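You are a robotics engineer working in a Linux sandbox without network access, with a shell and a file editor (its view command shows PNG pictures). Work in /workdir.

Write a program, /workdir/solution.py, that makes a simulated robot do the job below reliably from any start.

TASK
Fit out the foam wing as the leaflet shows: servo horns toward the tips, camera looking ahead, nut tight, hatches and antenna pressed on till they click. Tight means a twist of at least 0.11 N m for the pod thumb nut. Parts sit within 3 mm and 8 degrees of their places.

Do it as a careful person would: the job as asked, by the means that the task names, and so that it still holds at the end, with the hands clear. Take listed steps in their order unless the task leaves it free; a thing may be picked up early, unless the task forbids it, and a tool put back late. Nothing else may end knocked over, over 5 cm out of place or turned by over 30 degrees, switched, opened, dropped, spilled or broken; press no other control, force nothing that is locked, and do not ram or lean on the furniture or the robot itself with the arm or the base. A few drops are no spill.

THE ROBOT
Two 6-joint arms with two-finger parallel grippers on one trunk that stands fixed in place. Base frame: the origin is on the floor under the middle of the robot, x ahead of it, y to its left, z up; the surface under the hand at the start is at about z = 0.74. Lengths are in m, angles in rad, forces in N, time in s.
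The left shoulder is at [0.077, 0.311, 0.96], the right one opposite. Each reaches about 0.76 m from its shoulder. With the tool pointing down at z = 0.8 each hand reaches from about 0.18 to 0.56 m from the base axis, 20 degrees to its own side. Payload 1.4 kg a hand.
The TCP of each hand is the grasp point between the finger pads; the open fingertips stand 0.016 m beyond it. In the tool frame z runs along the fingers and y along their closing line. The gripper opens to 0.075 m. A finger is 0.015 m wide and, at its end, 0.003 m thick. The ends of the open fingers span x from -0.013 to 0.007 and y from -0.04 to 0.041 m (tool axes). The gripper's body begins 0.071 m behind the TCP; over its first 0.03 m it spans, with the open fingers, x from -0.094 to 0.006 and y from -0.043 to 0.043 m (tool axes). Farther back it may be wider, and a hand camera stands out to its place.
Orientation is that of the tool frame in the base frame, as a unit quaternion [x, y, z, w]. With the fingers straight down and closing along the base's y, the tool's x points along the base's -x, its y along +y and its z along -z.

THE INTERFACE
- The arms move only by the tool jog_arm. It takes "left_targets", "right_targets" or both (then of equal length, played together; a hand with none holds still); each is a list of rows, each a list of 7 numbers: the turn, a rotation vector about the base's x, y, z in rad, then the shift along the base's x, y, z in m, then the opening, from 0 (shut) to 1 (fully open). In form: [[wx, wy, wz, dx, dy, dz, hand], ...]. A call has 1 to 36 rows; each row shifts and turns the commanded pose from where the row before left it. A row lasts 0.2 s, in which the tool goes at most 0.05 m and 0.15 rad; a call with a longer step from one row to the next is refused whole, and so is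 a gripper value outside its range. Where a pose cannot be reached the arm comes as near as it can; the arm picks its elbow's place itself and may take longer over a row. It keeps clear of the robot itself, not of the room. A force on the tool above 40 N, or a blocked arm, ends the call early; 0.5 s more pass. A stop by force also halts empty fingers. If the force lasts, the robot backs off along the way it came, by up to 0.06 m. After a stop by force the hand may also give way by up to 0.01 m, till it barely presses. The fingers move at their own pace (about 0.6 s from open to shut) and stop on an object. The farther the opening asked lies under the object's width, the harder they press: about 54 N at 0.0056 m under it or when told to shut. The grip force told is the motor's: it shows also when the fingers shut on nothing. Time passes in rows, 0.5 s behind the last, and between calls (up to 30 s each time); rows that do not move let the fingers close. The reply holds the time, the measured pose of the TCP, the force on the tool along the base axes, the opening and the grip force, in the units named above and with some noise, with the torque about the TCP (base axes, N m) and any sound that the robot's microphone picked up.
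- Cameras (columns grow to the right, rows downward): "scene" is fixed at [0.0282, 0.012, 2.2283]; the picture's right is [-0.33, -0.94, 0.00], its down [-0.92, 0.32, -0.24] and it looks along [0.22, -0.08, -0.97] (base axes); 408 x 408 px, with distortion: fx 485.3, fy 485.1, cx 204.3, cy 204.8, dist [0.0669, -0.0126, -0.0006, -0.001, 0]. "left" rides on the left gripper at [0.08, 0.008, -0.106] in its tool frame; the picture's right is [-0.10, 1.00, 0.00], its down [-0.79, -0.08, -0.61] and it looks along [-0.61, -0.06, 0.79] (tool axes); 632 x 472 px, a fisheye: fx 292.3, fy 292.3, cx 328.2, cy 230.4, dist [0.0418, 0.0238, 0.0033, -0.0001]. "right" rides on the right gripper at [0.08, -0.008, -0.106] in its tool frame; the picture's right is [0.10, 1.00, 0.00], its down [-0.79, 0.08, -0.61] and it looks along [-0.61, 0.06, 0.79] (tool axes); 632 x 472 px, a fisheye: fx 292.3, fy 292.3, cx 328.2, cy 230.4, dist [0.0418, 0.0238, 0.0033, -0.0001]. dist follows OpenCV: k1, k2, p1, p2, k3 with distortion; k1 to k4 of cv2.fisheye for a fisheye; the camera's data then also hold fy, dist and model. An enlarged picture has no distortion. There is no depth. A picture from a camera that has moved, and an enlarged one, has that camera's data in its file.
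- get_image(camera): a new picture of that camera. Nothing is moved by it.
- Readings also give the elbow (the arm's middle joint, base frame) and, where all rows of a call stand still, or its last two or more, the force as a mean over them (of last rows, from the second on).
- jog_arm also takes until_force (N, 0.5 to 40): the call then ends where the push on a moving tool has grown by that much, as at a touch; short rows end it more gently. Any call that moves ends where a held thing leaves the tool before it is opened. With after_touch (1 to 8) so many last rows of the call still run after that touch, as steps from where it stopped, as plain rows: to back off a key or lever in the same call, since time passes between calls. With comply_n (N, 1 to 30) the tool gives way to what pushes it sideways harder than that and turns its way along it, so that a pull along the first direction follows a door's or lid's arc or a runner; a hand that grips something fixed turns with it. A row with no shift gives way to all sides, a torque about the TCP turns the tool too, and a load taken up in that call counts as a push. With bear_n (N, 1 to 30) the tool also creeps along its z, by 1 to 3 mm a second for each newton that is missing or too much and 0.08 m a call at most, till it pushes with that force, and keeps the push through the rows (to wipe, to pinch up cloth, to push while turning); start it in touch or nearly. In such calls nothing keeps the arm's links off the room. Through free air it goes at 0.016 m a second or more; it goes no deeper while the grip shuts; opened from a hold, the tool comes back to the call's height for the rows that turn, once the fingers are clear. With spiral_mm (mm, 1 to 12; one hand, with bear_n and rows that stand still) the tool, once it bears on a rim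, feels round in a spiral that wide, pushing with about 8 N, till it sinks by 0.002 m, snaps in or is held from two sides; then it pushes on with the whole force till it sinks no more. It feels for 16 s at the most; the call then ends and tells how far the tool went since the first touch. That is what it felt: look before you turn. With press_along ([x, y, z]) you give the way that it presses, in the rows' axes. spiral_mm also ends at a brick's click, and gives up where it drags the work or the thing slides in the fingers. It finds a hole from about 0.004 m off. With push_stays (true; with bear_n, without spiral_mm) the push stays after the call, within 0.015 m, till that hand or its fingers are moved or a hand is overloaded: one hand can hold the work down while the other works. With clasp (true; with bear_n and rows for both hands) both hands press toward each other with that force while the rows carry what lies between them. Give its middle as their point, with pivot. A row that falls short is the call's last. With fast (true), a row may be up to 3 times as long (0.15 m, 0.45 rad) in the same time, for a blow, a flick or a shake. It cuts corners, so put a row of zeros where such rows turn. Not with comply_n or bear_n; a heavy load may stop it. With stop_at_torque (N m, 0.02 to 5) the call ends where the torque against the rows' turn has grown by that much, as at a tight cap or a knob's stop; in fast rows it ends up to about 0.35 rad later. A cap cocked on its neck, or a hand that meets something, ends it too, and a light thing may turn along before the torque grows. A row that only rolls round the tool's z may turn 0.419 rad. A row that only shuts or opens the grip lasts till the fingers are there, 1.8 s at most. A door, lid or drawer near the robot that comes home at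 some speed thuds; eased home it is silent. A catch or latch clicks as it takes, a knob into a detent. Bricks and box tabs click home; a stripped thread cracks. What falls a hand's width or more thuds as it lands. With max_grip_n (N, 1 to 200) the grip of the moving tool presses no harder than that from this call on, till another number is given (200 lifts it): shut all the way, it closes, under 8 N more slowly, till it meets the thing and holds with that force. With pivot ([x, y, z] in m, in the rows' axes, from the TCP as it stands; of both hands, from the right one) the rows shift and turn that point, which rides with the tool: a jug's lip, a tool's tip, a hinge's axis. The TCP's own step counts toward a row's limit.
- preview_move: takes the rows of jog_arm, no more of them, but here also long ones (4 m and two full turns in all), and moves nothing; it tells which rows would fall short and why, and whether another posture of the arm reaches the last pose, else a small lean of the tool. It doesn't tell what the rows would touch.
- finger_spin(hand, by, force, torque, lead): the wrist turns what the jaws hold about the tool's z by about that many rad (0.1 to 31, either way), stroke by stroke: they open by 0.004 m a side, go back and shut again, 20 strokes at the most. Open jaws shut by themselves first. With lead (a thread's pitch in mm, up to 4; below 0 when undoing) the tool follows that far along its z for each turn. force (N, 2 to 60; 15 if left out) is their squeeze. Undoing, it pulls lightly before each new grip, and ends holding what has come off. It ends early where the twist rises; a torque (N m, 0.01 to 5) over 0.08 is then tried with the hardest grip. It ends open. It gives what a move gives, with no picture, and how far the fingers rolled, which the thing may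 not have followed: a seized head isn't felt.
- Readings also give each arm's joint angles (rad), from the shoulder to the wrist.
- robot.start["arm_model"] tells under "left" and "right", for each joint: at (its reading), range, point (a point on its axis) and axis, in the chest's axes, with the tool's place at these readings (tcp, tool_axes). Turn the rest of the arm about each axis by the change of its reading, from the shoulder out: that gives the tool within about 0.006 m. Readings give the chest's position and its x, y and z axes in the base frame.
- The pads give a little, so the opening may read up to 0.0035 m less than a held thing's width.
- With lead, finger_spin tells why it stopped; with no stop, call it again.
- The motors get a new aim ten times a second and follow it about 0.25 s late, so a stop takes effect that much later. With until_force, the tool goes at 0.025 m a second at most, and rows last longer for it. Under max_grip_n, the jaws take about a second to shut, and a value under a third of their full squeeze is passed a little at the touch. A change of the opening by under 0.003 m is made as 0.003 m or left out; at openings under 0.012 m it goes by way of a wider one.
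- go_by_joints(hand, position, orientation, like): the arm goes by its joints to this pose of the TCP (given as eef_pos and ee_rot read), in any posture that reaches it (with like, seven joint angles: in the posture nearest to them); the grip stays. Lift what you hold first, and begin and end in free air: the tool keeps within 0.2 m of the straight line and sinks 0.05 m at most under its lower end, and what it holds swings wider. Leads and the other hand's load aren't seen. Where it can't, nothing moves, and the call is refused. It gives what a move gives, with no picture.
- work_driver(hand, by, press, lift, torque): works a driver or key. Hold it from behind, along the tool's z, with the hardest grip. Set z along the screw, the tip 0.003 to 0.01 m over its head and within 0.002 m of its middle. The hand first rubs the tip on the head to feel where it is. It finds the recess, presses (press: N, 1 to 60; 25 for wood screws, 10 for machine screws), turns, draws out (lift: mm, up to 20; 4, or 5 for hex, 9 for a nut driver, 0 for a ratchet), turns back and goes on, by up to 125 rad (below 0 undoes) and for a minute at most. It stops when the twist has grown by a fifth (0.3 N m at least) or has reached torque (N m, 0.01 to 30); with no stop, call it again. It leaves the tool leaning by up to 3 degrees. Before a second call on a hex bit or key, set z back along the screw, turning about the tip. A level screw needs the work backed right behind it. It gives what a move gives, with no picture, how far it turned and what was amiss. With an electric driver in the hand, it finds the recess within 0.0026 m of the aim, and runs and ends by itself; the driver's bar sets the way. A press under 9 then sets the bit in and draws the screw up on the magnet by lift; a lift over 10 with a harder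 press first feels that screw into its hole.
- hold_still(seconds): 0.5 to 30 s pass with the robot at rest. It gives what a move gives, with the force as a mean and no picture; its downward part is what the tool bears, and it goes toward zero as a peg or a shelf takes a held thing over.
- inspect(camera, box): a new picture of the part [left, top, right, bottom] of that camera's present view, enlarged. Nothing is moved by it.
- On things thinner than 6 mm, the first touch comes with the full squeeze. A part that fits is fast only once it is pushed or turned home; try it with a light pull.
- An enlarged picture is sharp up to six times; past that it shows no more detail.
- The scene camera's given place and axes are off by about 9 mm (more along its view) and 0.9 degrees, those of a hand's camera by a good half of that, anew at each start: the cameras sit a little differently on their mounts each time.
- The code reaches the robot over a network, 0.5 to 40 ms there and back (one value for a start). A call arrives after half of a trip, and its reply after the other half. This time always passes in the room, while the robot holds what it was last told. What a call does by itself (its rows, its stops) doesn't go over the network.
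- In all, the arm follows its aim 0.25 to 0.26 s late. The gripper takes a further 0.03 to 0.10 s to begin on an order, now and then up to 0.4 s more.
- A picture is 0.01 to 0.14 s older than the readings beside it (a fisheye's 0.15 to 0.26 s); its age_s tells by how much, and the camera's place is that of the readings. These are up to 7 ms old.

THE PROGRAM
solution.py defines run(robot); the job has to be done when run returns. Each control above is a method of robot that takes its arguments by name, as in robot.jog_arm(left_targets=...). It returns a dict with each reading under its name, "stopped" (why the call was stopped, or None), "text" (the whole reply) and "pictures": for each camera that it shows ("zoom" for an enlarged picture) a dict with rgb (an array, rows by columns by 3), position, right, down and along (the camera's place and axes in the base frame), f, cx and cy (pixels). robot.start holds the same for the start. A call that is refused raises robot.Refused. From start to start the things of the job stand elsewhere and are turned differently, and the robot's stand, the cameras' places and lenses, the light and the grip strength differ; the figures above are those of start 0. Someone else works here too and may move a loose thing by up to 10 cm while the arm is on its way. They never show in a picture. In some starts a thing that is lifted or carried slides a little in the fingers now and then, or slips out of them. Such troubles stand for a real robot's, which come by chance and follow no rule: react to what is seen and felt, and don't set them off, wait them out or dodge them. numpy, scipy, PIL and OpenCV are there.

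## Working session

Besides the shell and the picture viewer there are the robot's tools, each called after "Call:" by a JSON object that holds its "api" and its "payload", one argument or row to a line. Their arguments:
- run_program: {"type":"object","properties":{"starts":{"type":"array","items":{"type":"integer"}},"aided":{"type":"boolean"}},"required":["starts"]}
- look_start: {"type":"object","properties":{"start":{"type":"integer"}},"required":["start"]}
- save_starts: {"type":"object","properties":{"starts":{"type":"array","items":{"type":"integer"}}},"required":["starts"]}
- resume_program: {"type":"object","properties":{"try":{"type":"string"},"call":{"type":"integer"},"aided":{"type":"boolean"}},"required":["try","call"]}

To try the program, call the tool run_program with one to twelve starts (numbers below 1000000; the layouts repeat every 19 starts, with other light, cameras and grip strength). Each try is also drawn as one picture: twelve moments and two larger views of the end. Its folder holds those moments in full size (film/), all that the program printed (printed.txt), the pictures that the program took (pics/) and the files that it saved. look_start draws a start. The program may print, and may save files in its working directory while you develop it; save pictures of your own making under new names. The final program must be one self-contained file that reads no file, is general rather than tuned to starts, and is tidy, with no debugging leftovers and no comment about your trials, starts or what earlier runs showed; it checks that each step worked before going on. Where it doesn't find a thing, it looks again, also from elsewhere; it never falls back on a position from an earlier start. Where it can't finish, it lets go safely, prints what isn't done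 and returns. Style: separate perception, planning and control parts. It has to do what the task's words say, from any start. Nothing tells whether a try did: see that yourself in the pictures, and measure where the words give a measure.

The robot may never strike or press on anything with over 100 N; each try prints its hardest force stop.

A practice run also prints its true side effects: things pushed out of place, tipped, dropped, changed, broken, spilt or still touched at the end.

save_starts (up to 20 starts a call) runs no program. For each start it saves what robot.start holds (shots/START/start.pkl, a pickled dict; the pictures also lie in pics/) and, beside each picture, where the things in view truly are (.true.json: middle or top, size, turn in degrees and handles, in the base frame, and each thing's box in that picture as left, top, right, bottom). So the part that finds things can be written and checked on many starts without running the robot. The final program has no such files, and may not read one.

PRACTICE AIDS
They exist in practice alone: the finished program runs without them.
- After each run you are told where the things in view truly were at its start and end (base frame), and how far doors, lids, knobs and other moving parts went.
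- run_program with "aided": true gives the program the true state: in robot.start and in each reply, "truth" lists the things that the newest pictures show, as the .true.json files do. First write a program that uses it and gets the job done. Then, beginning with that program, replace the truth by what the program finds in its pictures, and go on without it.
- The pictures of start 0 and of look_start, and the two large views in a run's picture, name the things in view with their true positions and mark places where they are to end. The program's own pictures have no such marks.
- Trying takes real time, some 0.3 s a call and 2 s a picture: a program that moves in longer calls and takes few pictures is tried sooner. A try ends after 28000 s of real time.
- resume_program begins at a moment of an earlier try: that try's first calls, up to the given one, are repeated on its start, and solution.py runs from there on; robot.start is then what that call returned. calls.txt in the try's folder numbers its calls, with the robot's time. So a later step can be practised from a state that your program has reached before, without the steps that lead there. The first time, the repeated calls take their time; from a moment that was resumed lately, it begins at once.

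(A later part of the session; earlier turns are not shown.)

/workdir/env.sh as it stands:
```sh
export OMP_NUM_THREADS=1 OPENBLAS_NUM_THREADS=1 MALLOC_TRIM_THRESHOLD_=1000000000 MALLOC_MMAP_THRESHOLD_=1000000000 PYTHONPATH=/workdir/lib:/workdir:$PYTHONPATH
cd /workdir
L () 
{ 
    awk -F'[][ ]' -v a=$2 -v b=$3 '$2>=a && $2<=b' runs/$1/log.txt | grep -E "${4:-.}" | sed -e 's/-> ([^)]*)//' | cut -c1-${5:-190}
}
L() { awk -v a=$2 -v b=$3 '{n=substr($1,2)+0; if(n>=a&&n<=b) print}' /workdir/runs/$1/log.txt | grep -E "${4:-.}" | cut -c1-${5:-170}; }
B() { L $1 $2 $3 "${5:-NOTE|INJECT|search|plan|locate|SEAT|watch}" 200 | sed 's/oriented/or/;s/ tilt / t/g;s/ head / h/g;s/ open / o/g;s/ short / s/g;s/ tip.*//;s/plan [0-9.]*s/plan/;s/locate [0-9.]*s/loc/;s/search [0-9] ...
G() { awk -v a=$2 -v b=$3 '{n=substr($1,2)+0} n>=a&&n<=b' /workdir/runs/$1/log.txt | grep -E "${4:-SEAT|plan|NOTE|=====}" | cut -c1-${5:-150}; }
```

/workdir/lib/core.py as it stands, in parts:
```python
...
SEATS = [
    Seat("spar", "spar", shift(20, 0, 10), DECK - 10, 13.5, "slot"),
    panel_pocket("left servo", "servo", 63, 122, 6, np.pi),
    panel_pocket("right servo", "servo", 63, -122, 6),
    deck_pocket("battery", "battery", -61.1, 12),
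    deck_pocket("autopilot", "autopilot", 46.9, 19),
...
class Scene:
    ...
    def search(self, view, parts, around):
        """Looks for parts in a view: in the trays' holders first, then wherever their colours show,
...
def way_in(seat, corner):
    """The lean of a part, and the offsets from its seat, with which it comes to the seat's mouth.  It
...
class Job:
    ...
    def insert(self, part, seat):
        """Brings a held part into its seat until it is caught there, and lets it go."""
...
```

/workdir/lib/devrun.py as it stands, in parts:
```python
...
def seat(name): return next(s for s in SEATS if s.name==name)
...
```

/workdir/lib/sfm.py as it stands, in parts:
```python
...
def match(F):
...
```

View /workdir/v/a.png

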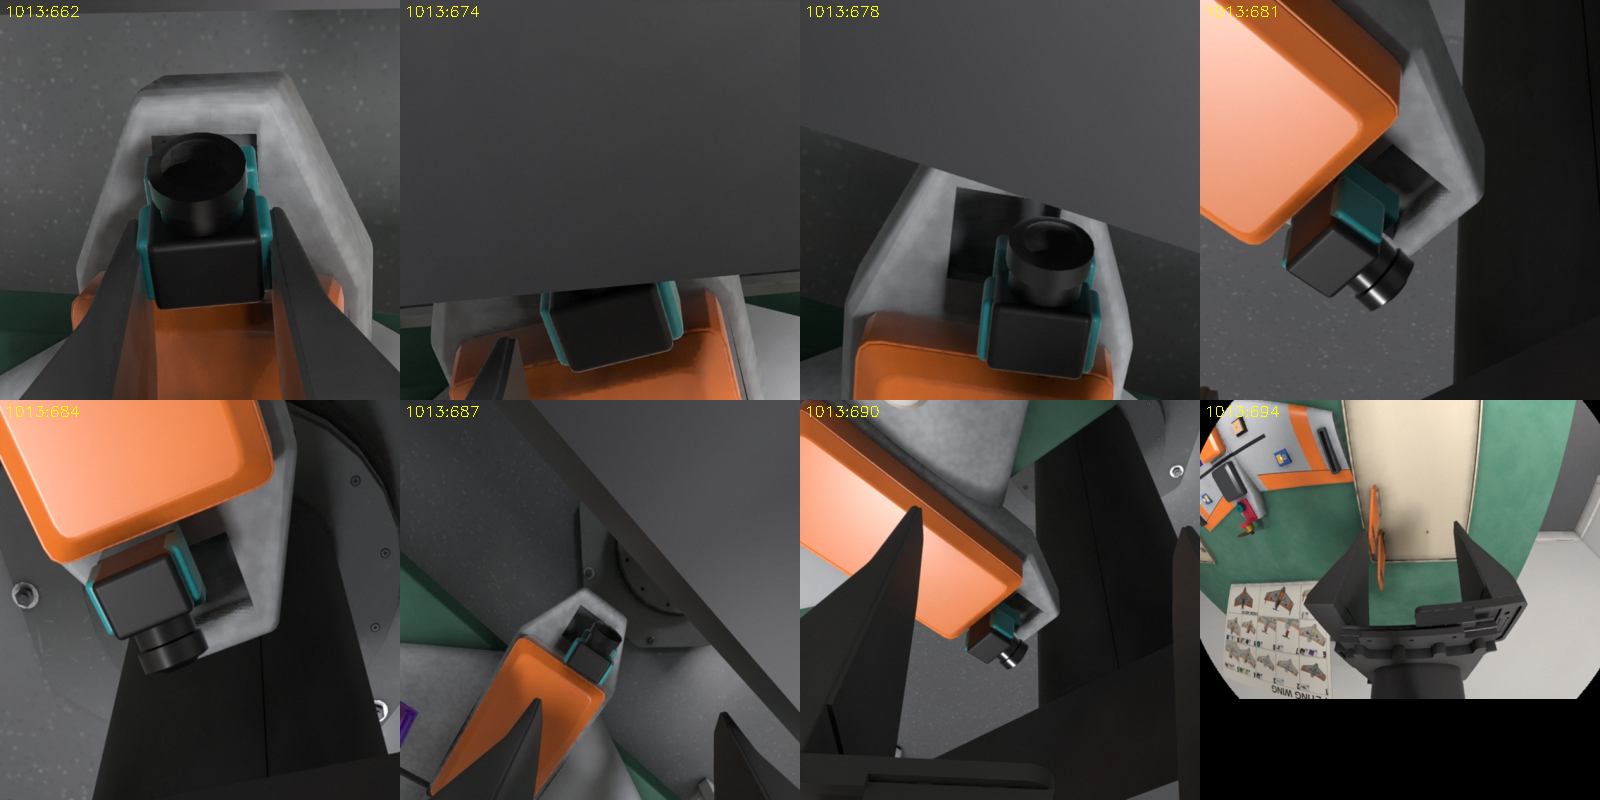

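```bash
cd /workdir; sed -n '446,475p' src/g_scene.py; sed -n '22,82p' src/g_scene.py; grep -n "def make_camera" -A12 src/c_catalogue.py; grep -n "camera" src/c_catalogue.py
```

```text
        return np.linalg.norm(off[:2]) < 7 and np.linalg.norm(off[3:]) < 25 * DEG

    def fell_into(self, view, part, seat):
        """Tells whether a part that has left the fingers has ended in a seat, and notes it if so."""
        home = self.wing @ seat.frame
        near = self.is_near(self.where(part), seat) if part.lies else math.dist(part.lost_at[:2], home[:2, 3]) < 40
        if part.name == "spar" or not near:
            return False
        trial = replace(part, bearer="wing", frame=seat.frame, seat=seat)
        if self.check_seat(view, trial) and trial.score > 0.6 and colour_score(view, part.kind, self.where(trial)) > 0.3:
            part.bearer, part.frame, part.seat, part.score = "wing", trial.frame, seat, trial.score
        return part.seat is seat
    missed: int = 0             # how often the whole table was searched for it in vain
    askew: bool = False         # whether it has to be taken out of its seat again

    @property
    def kind(self):
        return KINDS[self.name]

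    @property
    def lies(self):
        return self.bearer is not None and self.bearer not in HANDS


def camera_pose(shot):
    left, _, right = np.linalg.svd(np.array([shot["right"], shot["down"], shot["along"]], float).T)
    return pose(np.array(shot["position"]) * 1000, left @ right)


def tool_pose(reply, hand):
    return pose(np.array(reply[f"{hand}_eef_pos"]) * 1000, Rotation.from_quat(reply[f"{hand}_ee_rot"]).as_matrix())


PADS = shift(0, 0, TIP - 4)                     # where the fingers pinch a part
IN_PLANE = np.array([1, 0, 1, 0, 1, 0])         # the ways in which a part can slip between them
SLIPS = [np.array([x, 0, z, 0, angle * DEG, 0]) for x, z in ((0, 0), (0, 5), (-5, 0), (5, 0))
         for angle in (0, -12, 12, -25, 25, -40, 40)]


def slipped(frame, slip):
    return PADS @ from_step(slip) @ inv(PADS) @ frame


def slip_between(frame, other):
    """The slip that takes a held part nearest to another pose in the tool's frame."""
    return as_step(inv(PADS) @ other @ inv(frame) @ PADS) * IN_PLANE


def held_doubt(frame, slide, swing):
    """The covariance of a held part's pose, to which the pads leave little freedom across them."""
    carry = adjoint(inv(frame) @ PADS)
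    return carry @ spread((slide, 0.6, slide), (0.6, swing, 0.6)) @ carry.T


def nearest_symmetry(kind, frame, other):
    """The turn of a part in one pose that brings it nearest to another pose."""
    return min(kind.symmetries, key=lambda symmetry: gap(frame @ symmetry, other)[1])


def misfit(kind, seat, frame):
    """How a part with this pose in the wing lies off its seat, as a step in the wing's axes."""
    home = seat.frame @ nearest_symmetry(kind, seat.frame, frame)
    foot = np.r_[0, 0, 0 if frame[2, 2] > 0 else kind.shape.high[2]]
    return np.r_[apply(frame, foot) - apply(home, foot), rotvec(frame @ inv(home))]


def standing_out(part, points):
    """How far some points of a part in a seat lie over their places."""
    home = part.seat.frame @ nearest_symmetry(part.kind, part.seat.frame, part.frame)
    return (apply(part.frame, points) - apply(home, points))[:, 2]


def sits_well(part):
142:def make_camera():
143-    lens = shift(-4.7, 0, 16.3) @ turn(Y, -75.6 * DEG)
144-    return Shape([block(18, 20, 0, 8.2, "teal", 0.8), box(-4.7, 9, -9.45, 9.45, 8.2, 24.9, "black", 1),
145-                  box(-3.8, 8.7, 9.5, 11.5, 9.4, 22, "teal", 0.8), box(-3.8, 8.7, -11.5, -9.5, 9.4, 22, "teal", 0.8),
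146-                  lathe([(6.7, -1), (6.7, 6.8)], "black", sides=16, creases=False).moved(lens),
147-                  lathe([(8, 6.8), (8, 11.6)], "black", sides=16, creases=False).moved(lens)])
148-
149-
150-def make_pod():
151-    """The origin lies in the hole for the stud."""
152-    shaft = shift(0, 0, 18.8) @ turn(Y, 90 * DEG)
153-    return Shape([Solid([octagon(-10.9, 35.8, 15, 2.6, z) for z in (0, 3.5)], "crimson"),
154-                  box(28.3, 33, -10.9, 10.9, 2.5, 29.8, "crimson", 1),
142:def make_camera():
222:    is square but for the ribs there.  A thin part shows only its edge to the camera of the hand that
302:    "camera": Kind(make_camera(), "teal", 1, [Grip(1, (-3, -11.5, 10), (8, 11.5, 21.2)), Grip(0, (-9, -9, 0.8), (9, 9, 7.4), 1.5),
330:    tool may lean toward its camera's side."""
370:    deck_pocket("camera", "camera", -123.2, 19),
```

```bash
cd /workdir; grep -n "def wing_goal" -B32 -A30 src/i_plan.py | cut -d- -f2-; grep -n "table_edge\|near_edge\|EDGE" src/*.py | head; sed -n '325,378p' src/c_catalogue.py
```

```text
                best = min(best, (costs.min(), (hand, tools[costs.argmin()], way)), key=lambda pair: pair[0])
        return best[1]

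    def facing(self, hand, point):
        """The turn that takes x to the direction from an arm's base to a point."""
        return turn(Z, math.atan2(*(point - self.calibration.kinematics[hand].base)[1::-1]))

    def rolls(self, hand, tool, way, opening, others):
        """The poses of a tool rolled round the stud, as far as it can go one way; 1 is the way that tightens."""
        axis, kinematics = self.scene.wing @ shift(STUD_X, 0, 0), self.calibration.kinematics[hand]
        tools = np.array([axis @ turn(Z, -way * angle) @ inv(axis) @ tool for angle in np.arange(45) * ROLL_STEP])
        obstacles = self.obstacles(*[part for part in self.scene.parts if part.name == "nut"])
        room = obstacles.room_for_arm(kinematics, shift(0, 0, 4) @ tools, opening, 4)
        distance = Obstacles(others).room_for_arm(kinematics, shift(0, 0, 15) @ tools, opening, 12)
        free = (self.calibration.margin(hand, tools) > 0.16) & (room > 2) & (distance >= min(distance[0] - 1, 10))
        return tools[:max(np.argmin(np.r_[free, False]), 1)]

    def stroke(self, hand, height, others=()):
        """The poses through which a hand turns the nut, which stands at a height over its seat, in one go."""
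        point = apply(self.scene.wing @ NUT_SEAT.frame, (0, 0, max(height, 0.8) + 4.5))
        tools = self.pointing(hand, point, [(15, 0), (24, 0), (33, 0)])
        strokes = [np.array([*self.rolls(hand, tool, -1, 20, others)[:0:-1], *self.rolls(hand, tool, 1, 20, others)]) for tool in tools]
        return max(strokes, key=lambda stroke: min(len(stroke), 30))

    def steadying(self, hand, others):
        """How a hand holds the wing by a fin's socket, as clear of some shapes as can be; or None."""
        ways, wing = list(itertools.product((54, 79, 104), range(-45, 46, 15), (0, np.pi))), self.scene.wing
        grasps = np.array([shift(x, SIDE[hand] * 202, 16) @ turn(Y, lean * DEG) @ turn(Z, flip) @ TIP_DOWN for x, lean, flip in ways])
        costs = self.pose_costs(hand, wing @ grasps, SOCKET_OPENING, 2, others) + self.misgivings(hand, wing @ grasps)
        costs += [(lean / 45) ** 2 + abs(x - 79) / 50 for x, lean, _ in ways]
        return Hold(hand, wing, np.eye(4), grasps[costs.argmin()], 0, SOCKET_OPENING, np.eye(4), 0) if costs.min() < np.inf else None

549:    def wing_goal(self):
        """Where the wing is to be slid so that all its seats are in reach; None if they are."""
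        wing, base = self.scene.wing, self.calibration.kinematics["right"].base
        farthest = np.clip(base[0] + math.sqrt(max(490 ** 2 - (wing[1, 3] - base[1]) ** 2, 0)) - STUD_X, 345, 400)
        if 312 < wing[0, 3] < farthest and abs(heading(wing)) < 14 * DEG:
            return None
        middle = np.mean([frame[1, 3] for _, frame in self.scene.trays()]) if len(self.scene.trays()) == 2 else wing[1, 3]
        return shift(np.clip(wing[0, 3], 332, max(farthest - 25, 332)), np.clip(wing[1, 3], middle - 12, middle + 12), TABLE)

    def tray_goal(self, name):
        """Where a tray is to be slid so that its parts are clear of the robot's shelf; None if they are."""
        frame = self.calibration.place(name)
        middles = [apply(part.frame, part.kind.centre) for part in self.scene.parts if part.bearer == name]
        nearest = min((apply(frame, middle)[0] for middle in middles if np.all(np.abs(middle[:2]) < TRAY.high[:2])), default=np.inf)
        return frame @ shift(38, 0, 0) if nearest < 208 else None

    def sliding(self, name, goal):
        """How a hand takes the wing by its fuselage, or a tray by its rim, and slides it to a pose."""
        start = self.calibration.place(name)
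        if name == "wing":
            places = [shift(x, 0, 13) for x in ((-93, 88) if goal[0, 3] < start[0, 3] else (88, -93))]
            costs, width, leans = (0, 2.0), FUSELAGE_WIDTH, range(-45, 46, 15)
        else:
            places = [shift(x, y, TRAY_FLOOR + 1.4) for x in range(-120, 121, 30) for y in (-91.5, 91.5)]
            costs, width, leans = [abs(place[0, 3] - 60) / 150 for place in places], 3.0, [0]
        families = [Grasps((place @ turn(Y, lean * DEG) @ turn(Z, flip) @ TIP_DOWN)[None], np.array([cost]), width)
                    for place, cost in zip(places, costs) for lean in leans for flip in (0, np.pi)]
        before = self.obstacles()
        with self.calibration.supposing(name, goal):
            after = self.obstacles()
        return cheapest(best_carry(*[Site(self, hand, None, families, frame, obstacles, True)
@dataclass(eq=False)
class Seat:
    """A part's place in the wing.  Coming down, the part first touches at the height `rim` over its
    place; it may be let go anywhere below the height `caught`.  `rise` tells how much higher a
    pocket's rim is on its +x and its +y side than opposite.  `leans` limits, in degrees, how far the
    tool may lean toward its camera's side."""
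    name: str
    kind: str
    frame: np.ndarray
    rim: float
    caught: float
    fit: str
    rise: tuple = (0, 0)
    leans: tuple = (-90, 90)

    @property
    def clicks(self):
        return self.fit in ("clips", "post")


def deck_pocket(name, kind, x, floor):
    return Seat(name, kind, shift(x, 0, floor), DECK - floor, min(DECK - floor - 0.5, 9), "pocket")


def panel_pocket(name, kind, x, y, floor, angle=0.0):
    half = KINDS[kind].shape.high[:2]
    rims = np.array([[wing_top(*(x, y) + side * half * way) for side in (1, -1)] for way in np.eye(2)]) - floor
    return Seat(name, kind, shift(x, y, floor) @ turn(Z, angle), rims.mean(), rims.min() - 0.5, "pocket", rims[:, 0] - rims[:, 1])


SEATS = [
    Seat("spar", "spar", shift(20, 0, 10), DECK - 10, 13.5, "slot"),
    panel_pocket("left servo", "servo", 63, 122, 6, np.pi),
    panel_pocket("right servo", "servo", 63, -122, 6),
    deck_pocket("battery", "battery", -61.1, 12),
    deck_pocket("autopilot", "autopilot", 46.9, 19),
    deck_pocket("radio receiver", "receiver", -7, 19),
    deck_pocket("motor driver", "motor driver", 75.1, 19),
    panel_pocket("video transmitter", "transmitter", -11, -72, 13),
    panel_pocket("satellite receiver", "satellite", -11, 72, 13),
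    Seat("motor pod", "pod", shift(STUD_X, 0, DECK), 10, 3, "stud"),
    Seat("thumb nut", "nut", shift(STUD_X, 0, DECK + 3.5), 6.5, 4, "thread", leans=(10, 35)),
    Seat("tail hatch", "tail hatch", shift(59, 0, DECK), 5, 3.5, "clips"),
    Seat("nose hatch", "nose hatch", shift(-47, 0, DECK), 5, 3.5, "clips"),
    Seat("antenna", "antenna", shift(-11, -72, 27), 8, 5, "post", leans=(-8, 8)),
    deck_pocket("camera", "camera", -123.2, 19),
    Seat("right fin", "fin", shift(79.2, -202, 3.3), 18.5, 13.5, "slot"),
    Seat("left fin", "fin", shift(79.2, 202, 3.3), 18.5, 13.5, "slot"),
]
NUT_SEAT = next(seat for seat in SEATS if seat.fit == "thread")
```

```bash
cd /workdir; source env.sh; grep -n "def table_outline" -A16 src/e_search.py | cut -d- -f2-; grep -n "def ground" -A14 src/g_scene.py | cut -d- -f2-;  grep -n "def lose" -A8 src/g_scene.py | cut -d- -f2-; grep -n "def resting_doubt" -A10 src/*.py | cut -d- -f3-; cat dev_full.sh; grep -n "def guarded" -A22 lib/devrun.py; for r in 037_start215 037_start217 035_start205 037_start221; do echo == $r; n=$(grep -n "===== camera" runs/$r/log.txt | head -1 | cut -d: -f1); tail -n +$n runs/$r/log.txt | sed -n '1,/===== right fin/p' | grep -i "steer\|SEAT\|caught\|enter" | cut -c1-150 | head -14; done
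```

```text
138:def table_outline(top):
    """A mask over a top view: the hull of the table top that shows in it."""
    features, shown = top
    bare = cv2.morphologyEx(((colour_match(features, "table") > 0.7) & shown).astype(np.uint8), cv2.MORPH_OPEN, np.ones((9, 9)))
    if bare.any():
        cv2.fillConvexPoly(bare, cv2.convexHull(cv2.findNonZero(bare)), 1)
    return bare > 0


def colour_map(features, shown, colour, cell):
    """Where a colour shows in a picture with cells of this size.  Amid foam, white has to be brighter than that."""
    match = (colour_match(features, colour) * shown).astype(np.float32)
    if colour == "white":
        area, share, light = (cv2.GaussianBlur(np.float32(layer), (0, 0), 20 / cell) + 1e-6
                              for layer in (shown, match, match * features[0]))
        match *= 1 - ramp(share / area, 0.3, 0.5) * ramp(features[0] - light / share, 0.13, 0.04)
    return match
192:    def ground(self, point, eye):
        """The height of what a part would lie on that is seen toward this point."""
        floor = self.floor(point)
        return self.floor(eye + (point - eye) * (floor + 8 - eye[2]) / (point[2] - eye[2]))

    def blockers(self, point, radius, *left_out):
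        """The (shape, pose, margin) of what may hide the things around a point."""
        shelf = [(SHELF, np.eye(4), 3)] if point[0] - radius < SHELF.high[0] + 30 else []
        return shelf + [(shape, frame, 1) for shape, frame in self.lying(*left_out)
                        if np.linalg.norm(apply(frame, shape.middle) - point) < radius + shape.extent]

    def observe(self, hand, shots, opening, others):
        """Makes a view of a hand's pictures and corrects the calibration by the wing and the trays in it.
        `others` are the (shape, pose) of the other arm."""
        read = camera_pose(shots[-1]) @ inv(self.nominal_mounts[hand])
140:    def lose(self, part, point):
        part.bearer, part.seat, part.score, part.lost_at = None, None, 0.0, point

    def load(self, hand):
        return next((part for part in self.parts if part.bearer == hand), None)

    def occupant(self, seat):
        return next((part for part in self.parts if part.seat is seat), None)

src/e_search.py:233:def resting_doubt(kind, frame, slide, spin, lift, lean):
    """The covariance of a lying part's pose: in mm and degrees along the table, then off it."""
    carry = adjoint(inv(frame) @ shift(*apply(frame, kind.centre)) @ turn(Z, math.atan2(frame[1, 1], frame[0, 1])))
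    return carry @ spread((slide, slide, lift), (min(lean, 1) if kind.rodlike else lean, lean, spin)) @ carry.T


def levelled(kind, frame):
    """A lying part's pose without the leans that are too slight to be told from none."""
    up, half = frame[2, :3].copy(), (kind.shape.high - kind.shape.low) / 2
    up[np.abs(up) < np.maximum(0.05, np.minimum(1 / np.maximum(half, half[np.abs(up).argmax()]), 0.2))] = 0
    return frame @ shift(*kind.shape.middle) @ turn(np.cross(unit(up), frame[2, :3])) @ shift(*-kind.shape.middle)
#!/bin/bash
cat > /workdir/solution.py <<EOT
import sys,os; sys.path[:0]=['/workdir/lib','/workdir']; os.environ['OMP_NUM_THREADS']=os.environ['OPENBLAS_NUM_THREADS']='1'
from devrun import *
ST['cap']=6000
run=guarded(core.run)
EOT
8:def guarded(fn):
9-    def run(robot):
10-        try: fn(robot)
11-        except Exception: log(traceback.format_exc()); print('CRASH',traceback.format_exc()[-300:])
12-    return run
13-def f6(s): return '('+' '.join(f'{x:.1f}' for x in s[:3])+' | '+' '.join(f'{x/DEG:.1f}' for x in s[3:])+')'
14-def f3(s): return '('+' '.join(f'{x:.1f}' for x in s)+')'
15-def wrap_method(cls,name):
16-    def deco(fn):
17-        orig=getattr(cls,name); setattr(cls,name,lambda self,*a,**k:fn(orig,self,*a,**k))
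18-    return deco
19-@wrap_method(Rig,'call')
20-def _(orig,rig,control,**k):
21-    if time.time()-T0>ST.get('cap',3600): raise SystemError('time cap')
22-    ST['calls']+=1; r=orig(rig,control,**k)
23-    if 't' in r: ST['t']=r['t']
24-    if 'truth' in r: ST['truth']=r['truth']
25-    if control not in('get_image','inspect'):
26-        h=k.get('hand') or ('left' if 'left_targets' in k else 'right'); a=rig.arms[h]; rows=np.array(k.get(h+'_targets',[[0]*7]))
27-        extra=[l for l in r['text'].split('\n') if not l.startswith(('left_','right_','t:','chest','truth')) and 'joints allow' not in l]
28-        log(h[0].upper(),control[:6] if control!='jog_arm' else f'{len(rows)}r',f3(rows[:,3:6].sum(0)*1000),'->',f3(a.tool[:3,3]),'F',f3(a.force),f'w{a.width:.1f}','Tz %.2f'%r[h+'_wrist_torque'][2] if 'stop_at_torque' in k else '',rel(h),{x:y for x,y in k.items() if 'targets' not in x} or '',re.sub(r'stops so far.*? N','',' '.join(extra))[:400])
29-    return r
30-def snapshot(view,scene,tag='',extra=[]):
== 037_start215
[696 936s] SEAT camera False out 0.0 0.66 (0.0 0.0 0.0 | 0.0 0.0 0.0) TRUE (-130.0 4.0 40.0) yaw -2 tilt 0 z [27, 54]
[700 945s] SEAT camera False out 0.0 0.66 (0.0 0.0 0.0 | 0.0 0.0 0.0) TRUE (-130.0 4.0 40.0) yaw -2 tilt 0 z [27, 54]
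[703 951s] SEAT camera True out 7.3 0.55 (-3.2 3.9 7.0 | -1.2 -0.7 -1.5) TRUE (-130.0 4.0 40.0) yaw -2 tilt 0 z [27, 54]
[706 957s] SEAT camera True out 7.9 0.40 (-3.1 4.6 7.1 | 2.1 1.9 -0.6) TRUE (-130.0 4.0 40.0) yaw -2 tilt 0 z [27, 54]
[710 966s] SEAT camera False out 7.9 0.40 (-3.1 4.6 7.1 | 2.1 1.9 -0.6) TRUE (-130.0 4.0 40.0) yaw -2 tilt 0 z [27, 54]
[714 977s] SEAT camera True out 7.2 0.59 (-2.6 3.6 6.6 | -1.0 -3.0 -2.1) TRUE (-130.0 4.0 40.0) yaw -2 tilt 0 z [27, 54]
[746 1023s] SEAT camera False out 0.0 0.37 (0.0 0.0 0.0 | 0.0 0.0 0.0) TRUE (-128.0 -0.7 32.0) yaw 0 tilt 0 z [19, 46]
[750 1031s] SEAT camera True out -0.5 0.55 (0.3 0.1 -0.8 | -1.0 0.7 -0.3) TRUE (-128.0 -0.7 32.0) yaw 0 tilt 0 z [19, 46]
== 037_start217
[642 846s] SEAT camera True out -0.5 0.62 (0.4 0.4 -0.7 | -0.0 0.6 0.2) TRUE (-128.1 0.5 32.0) yaw 0 tilt 0 z [19, 46]
== 035_start205
[704 970s] SEAT camera True out -0.8 0.75 (0.4 0.3 -0.9 | 0.0 0.2 -0.1) TRUE (-128.0 -0.3 32.0) yaw 0 tilt 0 z [19, 46]
== 037_start221
[635 818s] SEAT camera True out -0.7 0.72 (0.5 0.6 -0.8 | 0.0 -0.6 0.2) TRUE (-127.1 -0.5 32.0) yaw 0 tilt 0 z [19, 46]
```

```bash
cd /workdir; source env.sh; L 037_start215 678 697 | cut -c1-210; for r in runs/03[57]_start2*; do n=$(grep -n "===== camera" $r/log.txt | head -1 | cut -d: -f1); echo -n "$r "; tail -n +$n $r/log.txt | sed -n '1,/===== right fin/p' | grep "SEAT camera" | awk '{printf "%s/%s/%s ",$5,$8,$(NF-1)}'; echo; done
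```

```text
[678 908s] look L wing (-2.0 3.0 -3.5 | 0.9 0.1 -0.0) load 0.18 (0.0 0.0 0.0 | 0.0 0.0 0.0) rel (0.5 2.3 31.2 | 0.8 -0.1 -0.1) TRUE (-128.0 0.3 64.0) yaw 1 tilt 1 z [51, 
[679 915s] R 20r (-15.8 343.9 -135.4) -> (252.7 -167.8 827.4) F (0.6 0.0 -0.3) w75.1    
[681 915s] look R wing (2.4 -1.6 1.7 | 0.1 -0.4 -0.1)
[681 915s] watch True (2.2 0.0 -1.4 | 0.0 -0.5 0.0)
[682 923s] R 20r (14.7 -342.9 131.8) -> (265.3 -503.3 961.7) F (0.1 -0.4 0.1) w75.1    
[683 925s] L 4r (2.4 1.8 -17.7) -> (210.3 -17.9 799.0) F (-0.1 -0.3 1.4) w22.0  rel (-2.2 -1.0 16.8 | -12.6 14.1 -0.2)  
[685 925s] look L wing (-1.2 4.0 0.4 | -0.1 -0.0 0.0) load 0.66 (-2.0 -0.1 0.5 | 0.2 0.2 -0.4) rel (-1.6 2.6 16.3 | -12.8 14.4 0.2) TRUE (-125.9 4.2 49.0) yaw 3 tilt 19 z
[686 927s] L 3r (-0.2 -4.5 -4.3) -> (209.5 -18.5 796.1) F (1.2 1.6 2.3) w22.0  rel (-2.8 1.3 13.0 | -12.6 14.5 0.2)  
[687 928s] L 3r (0.9 -3.2 -3.8) -> (209.5 -19.0 796.1) F (0.5 2.9 3.7) w22.0  rel (-3.0 1.0 13.0 | -12.1 15.1 0.4)  
[688 929s] L 4r (4.5 1.1 -4.3) -> (210.0 -19.0 796.0) F (0.0 2.0 5.9) w22.0  rel (-2.5 1.0 13.0 | -12.1 15.2 0.7)  
[689 931s] L 4r (4.0 1.0 -4.1) -> (210.2 -18.9 795.8) F (-1.6 1.7 7.6) w22.0  rel (-2.5 1.1 12.8 | -12.1 15.6 0.1)  
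[690 932s] L 4r (3.8 1.3 -4.2) -> (209.6 -18.0 793.7) F (-2.4 1.3 9.7) w22.0  rel (-3.2 1.8 10.7 | -12.8 15.7 -0.1)  
[691 933s] L 4r (-4.8 -2.8 -4.0) -> (203.2 -21.4 782.9) F (-1.8 1.0 4.8) w22.0  rel (-2.5 4.1 -2.2 | 0.0 -0.4 -2.1)  
[692 934s] L 1r (0.0 0.0 0.0) -> (207.2 -27.9 785.2) F (-2.7 0.0 8.0) w44.8    
[693 936s] L 3r (0.1 0.4 44.8) -> (214.9 -26.0 816.7) F (-0.2 -0.5 -0.9) w44.8    
[694 936s] L 2r (-7.5 -1.6 13.6) -> (208.7 -25.2 829.0) F (1.2 -0.4 -0.2) w44.8    
[696 936s] look L wing (-1.2 -2.6 -0.7 | 0.1 -0.1 1.4)
[696 936s] SEAT camera False out 0.0 0.66 (0.0 0.0 0.0 | 0.0 0.0 0.0) TRUE (-130.0 4.0 40.0) yaw -2 tilt 0 z [27, 54]
[697 941s] L 14r (44.3 507.5 132.9) -> (263.7 504.2 959.1) F (0.3 -0.5 -0.8) w44.8    
runs/035_start200 True/0.85/[19, 
runs/035_start201 True/0.63/[19, 
runs/035_start202 True/0.71/[19, 
runs/035_start203 True/0.85/[19, 
runs/035_start204 True/0.72/[19, 
runs/035_start205 True/0.75/[19, 
runs/035_start206 True/0.72/[17, True/0.73/[17, True/0.73/[19, 
runs/035_start207 True/0.62/[19, 
runs/035_start208 True/0.67/[19, True/0.70/[19, True/0.73/[19, 
runs/035_start209 True/0.75/[19, 
runs/035_start210 True/0.69/[19, 
runs/035_start211 True/0.71/[19, 
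runs/037_start212 True/0.75/[19, 
runs/037_start213 
runs/037_start214 True/0.76/[19, 
runs/037_start215 False/0.66/[27, False/0.66/[27, True/0.55/[27, True/0.40/[27, False/0.40/[27, True/0.59/[27, False/0.37/[19, True/0.55/[19, 
runs/037_start216 True/0.72/[19, 
runs/037_start217 True/0.62/[19, 
runs/037_start218 True/0.74/[19, 
runs/037_start219 True/0.84/[19, 
runs/037_start220 True/0.59/[19, 
runs/037_start221 True/0.72/[19, 
runs/037_start222 True/0.72/[19, 
runs/037_start223 True/0.73/[19, tail: invalid number of lines: ‘+’
```

```bash
cd /workdir; source env.sh; grep -n "def way_in" -A22 src/i_plan.py | cut -d- -f2-; cat t19.py | head -30; grep -n "wrap_method" -A1 lib/devrun.py | grep -o "wrap_method([A-Za-z]*,'[a-z_]*')" | tr '\n' ' '
```

```text
239:def way_in(seat, corner):
    """The lean of a part, and the offsets from its seat, with which it comes to the seat's mouth.  It
    dips into a pocket with one corner, and into a slot with one end."""
    body = KINDS[seat.kind].shape.solids[0]
    if seat.fit == "pocket":
        dip = np.minimum((CORNER_DEPTH / 2 - corner * np.array(seat.rise) / 2) / (body.high[:2] - 1), 15 * DEG)
        aside, heights = -2 * corner, (9, 4, 1.7 - 0.65 * body.radius)
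    elif seat.fit == "slot":
        along = slot_axes(seat)[0]
        dip, aside, heights = along * (7 if seat.kind == "fin" else 3) * DEG, -4 * corner * along, (12, 6)
    else:
        dip, aside, heights = np.zeros(2), np.zeros(2), (9, 4, 1.5)
    return np.r_[-corner[1] * dip[1], corner[0] * dip[0], 0], [np.r_[aside, seat.rim + height] for height in heights]


class Planner:
    """Chooses hands, grasps, stops and routes for the scene as it is known."""
    DETOUR = 2.5        # what setting a part down on the way costs
    HANDOVER = 4.5      # what passing it from hand to hand costs

    def __init__(self, scene):
        self.scene, self.calibration = scene, scene.calibration
        self.shunned = []       # the holds that have not worked
# compact table of insertion attempts
import re,glob,sys
for f in sorted(glob.glob(f'runs/{sys.argv[1]}_start*/log.txt')):
    st=f.split('/')[1][9:]; seat=''; cur=[]
    def flush(res):
        global cur
        if len(cur)>2 and re.search(sys.argv[2],seat): print(st,seat[:9],cur[0][0],' '.join('[%s]'%c[1] for c in cur[int(sys.argv[3]):]),res)
        cur=[]
    for l in open(f):
        if '=====' in l and 'over' not in l and 'nut ' not in l.replace('thumb nut',''): flush('?'); seat=l.split('===== ')[1].split(' real')[0]
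        m=re.match(r'\[(\d+) \S+ [LR] (\d+)r \((\S+) (\S+) (\S+)\).*F \((\S+) (\S+) (\S+)\).*rel \((\S+) (\S+) (\S+) \|',l)
        if m:
            if float(m[5])>10 and cur: flush('RETRY')
            elif abs(float(m[5]))<25 and int(m[2])<8: cur.append((m[1],'%s %s %.0f/%.0f'%(m[9],m[10],float(m[11]),float(m[8]))))
        m=re.search(r'SEAT .*TRUE.*tilt (\d+) z (.*)',l)
        if m: flush('tilt '+m[1])
wrap_method(Rig,'call') wrap_method(Scene,'observe') wrap_method(Scene,'locate') wrap_method(Scene,'check_seat') wrap_method(Scene,'watch_load') wrap_method(Scene,'search') wrap_method(Planner,'plan') wrap_method(Job,'survey') wrap_method(Job,'withdraw') wrap_method(Job,'fit') wrap_method(Job,'hover') wrap_method(Job,'run_down') wrap_method(Arm,'travel') 
```

```bash
cd /workdir; source env.sh; cat > t49.py <<'E'
import re,glob,sys
sys.path.insert(0,'lib')
from core import *
S={s.name:s for s in SEATS}
rows=[]
for f in sorted(glob.glob('runs/03[57]_start2*/log.txt')):
    st=f.split('/')[1]; seat=None; cur=[]
    def flush(res):
        global cur
        ns=''.join(str(c[0]) for c in cur); m=re.search(r'33(4{2,4})',ns)
        if m and seat and seat.fit=='pocket':
            h=way_in(seat,np.array([1,1]))[1][-1][2]-0.5
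            p=cur[m.start(1)-1:m.end(1)-1]
            rows.append((seat.name,st,p[0][3],[(c[1]-h,c[2]) for c in p],res))
        cur=[]
    for l in open(f):
        if '=====' in l and 'over' not in l and 'nut ' not in l.replace('thumb nut',''): flush('?'); seat=S.get(l.split('===== ')[1].split(' real')[0].strip())
        m=re.match(r'\[(\d+) \S+ [LR] (\d+)r \((\S+) (\S+) (\S+)\).*F \((\S+) (\S+) (\S+)\).*rel \((\S+) (\S+) (\S+) \|',l)
        if m:
            if float(m[5])>10 and cur: flush('RETRY')
            elif abs(float(m[5]))<25 and int(m[2])<8: cur.append((int(m[2]),float(m[11]),float(m[8]),m[1]))
        m=re.search(r'SEAT .*TRUE.*tilt (\d+) z \[(\d+)',l)
        if m and seat: flush('ok' if int(m[1])<4 and int(m[2])<seat.frame[2,3]+2 else 'BAD')
import collections
print(collections.Counter(r[4] for r in rows))
for lo,hi in ((-9,1),(1,2),(2,3),(3,4),(4,20)):
    print(lo,hi,'last',collections.Counter(r[4] for r in rows if lo<=r[3][-1][0]<hi),'first',collections.Counter(r[4] for r in rows if lo<=r[3][1][0]<hi))
for lo,hi in ((-9,2),(2,4),(4,6),(6,8),(8,40)):
    print('F',lo,hi,collections.Counter(r[4] for r in rows if lo<=max(p[1] for p in r[3])<hi))
for r in rows:
    if r[0]=='camera' or max(p[1] for p in r[3])>5: print(r[0][:8],r[1][-3:],r[2],' '.join('%.1f/%.0f'%p for p in r[3]),r[4])
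E
python3 t49.py
```

```text
Counter({'ok': 147, 'RETRY': 45, 'BAD': 9})
-9 1 last Counter({'ok': 124, 'RETRY': 27, 'BAD': 6}) first Counter({'ok': 117, 'RETRY': 28, 'BAD': 6})
1 2 last Counter({'ok': 11, 'RETRY': 4, 'BAD': 1}) first Counter({'ok': 13, 'RETRY': 2})
2 3 last Counter({'ok': 8, 'RETRY': 4, 'BAD': 1}) first Counter({'ok': 13, 'RETRY': 5})
3 4 last Counter({'ok': 4, 'RETRY': 3}) first Counter({'ok': 4, 'BAD': 1})
4 20 last Counter({'RETRY': 7, 'BAD': 1}) first Counter({'RETRY': 10, 'BAD': 2})
F -9 2 Counter({'ok': 134, 'RETRY': 32, 'BAD': 6})
F 2 4 Counter({'ok': 9, 'RETRY': 3, 'BAD': 1})
F 4 6 Counter({'ok': 4})
F 6 8 Counter({'BAD': 1})
F 8 40 Counter({'RETRY': 10, 'BAD': 1})
camera 201 625 2.2/2 2.3/2 2.2/3 ok
camera 202 659 2.0/2 2.0/1 2.0/1 ok
camera 203 602 3.4/2 3.2/5 3.6/5 ok
camera 205 693 2.3/2 2.7/2 2.5/4 2.1/4 ok
camera 206 568 5.6/3 5.0/5 5.0/6 BAD
camera 207 708 5.5/0 -4.3/1 -0.9/1 RETRY
camera 207 728 4.8/0 0.0/0 0.1/0 -4.1/2 RETRY
camera 207 748 3.5/0 -1.8/-1 -1.8/0 -1.2/-0 RETRY
camera 207 769 5.2/0 2.9/0 -0.6/1 -0.7/0 RETRY
camera 207 789 4.4/0 0.0/0 -0.2/-0 -0.9/0 ok
camera 208 635 3.3/2 3.5/2 1.7/4 BAD
camera 209 555 2.2/2 2.6/2 2.8/1 ok
camera 211 694 0.7/-1 -0.6/1 -1.5/0 -1.0/-0 RETRY
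camera 211 715 2.9/0 -1.4/1 -0.8/-0 RETRY
camera 211 740 3.1/0 2.1/1 2.1/2 RETRY
camera 211 761 2.3/1 2.8/1 0.0/0 ok
camera 212 714 0.4/1 -0.5/0 0.2/1 -0.1/-0 ok
left ser 213 121 15.5/13 13.3/17 8.5/19 RETRY
left ser 213 139 13.2/14 12.3/18 11.4/25 RETRY
left ser 213 175 12.0/10 8.5/4 5.0/11 2.5/8 RETRY
left ser 213 193 15.0/14 13.1/20 11.8/21 10.8/25 RETRY
left ser 213 230 7.1/10 6.4/12 5.9/14 5.5/15 RETRY
left ser 213 248 12.7/11 7.3/7 5.6/8 3.4/9 RETRY
left ser 213 320 9.2/7 8.2/11 8.0/13 6.9/14 RETRY
left ser 213 340 12.3/10 11.5/15 10.8/20 RETRY
left ser 213 360 15.4/18 14.6/25 11.0/30 17.6/-0 RETRY
left ser 213 394 16.0/16 4.3/12 3.4/10 RETRY
camera 214 655 3.5/2 3.1/2 3.0/3 ok
camera 215 687 4.3/4 4.3/6 4.1/8 2.0/10 BAD
camera 215 738 3.1/1 3.6/3 3.5/5 ok
camera 217 634 2.2/2 2.7/3 2.7/4 ok
camera 218 592 0.4/-0 1.3/1 1.4/1 ok
camera 220 606 3.0/3 2.9/4 3.5/5 ok
camera 221 627 0.7/-0 0.0/1 ok
camera 222 591 1.6/1 1.4/1 1.6/1 ok
```

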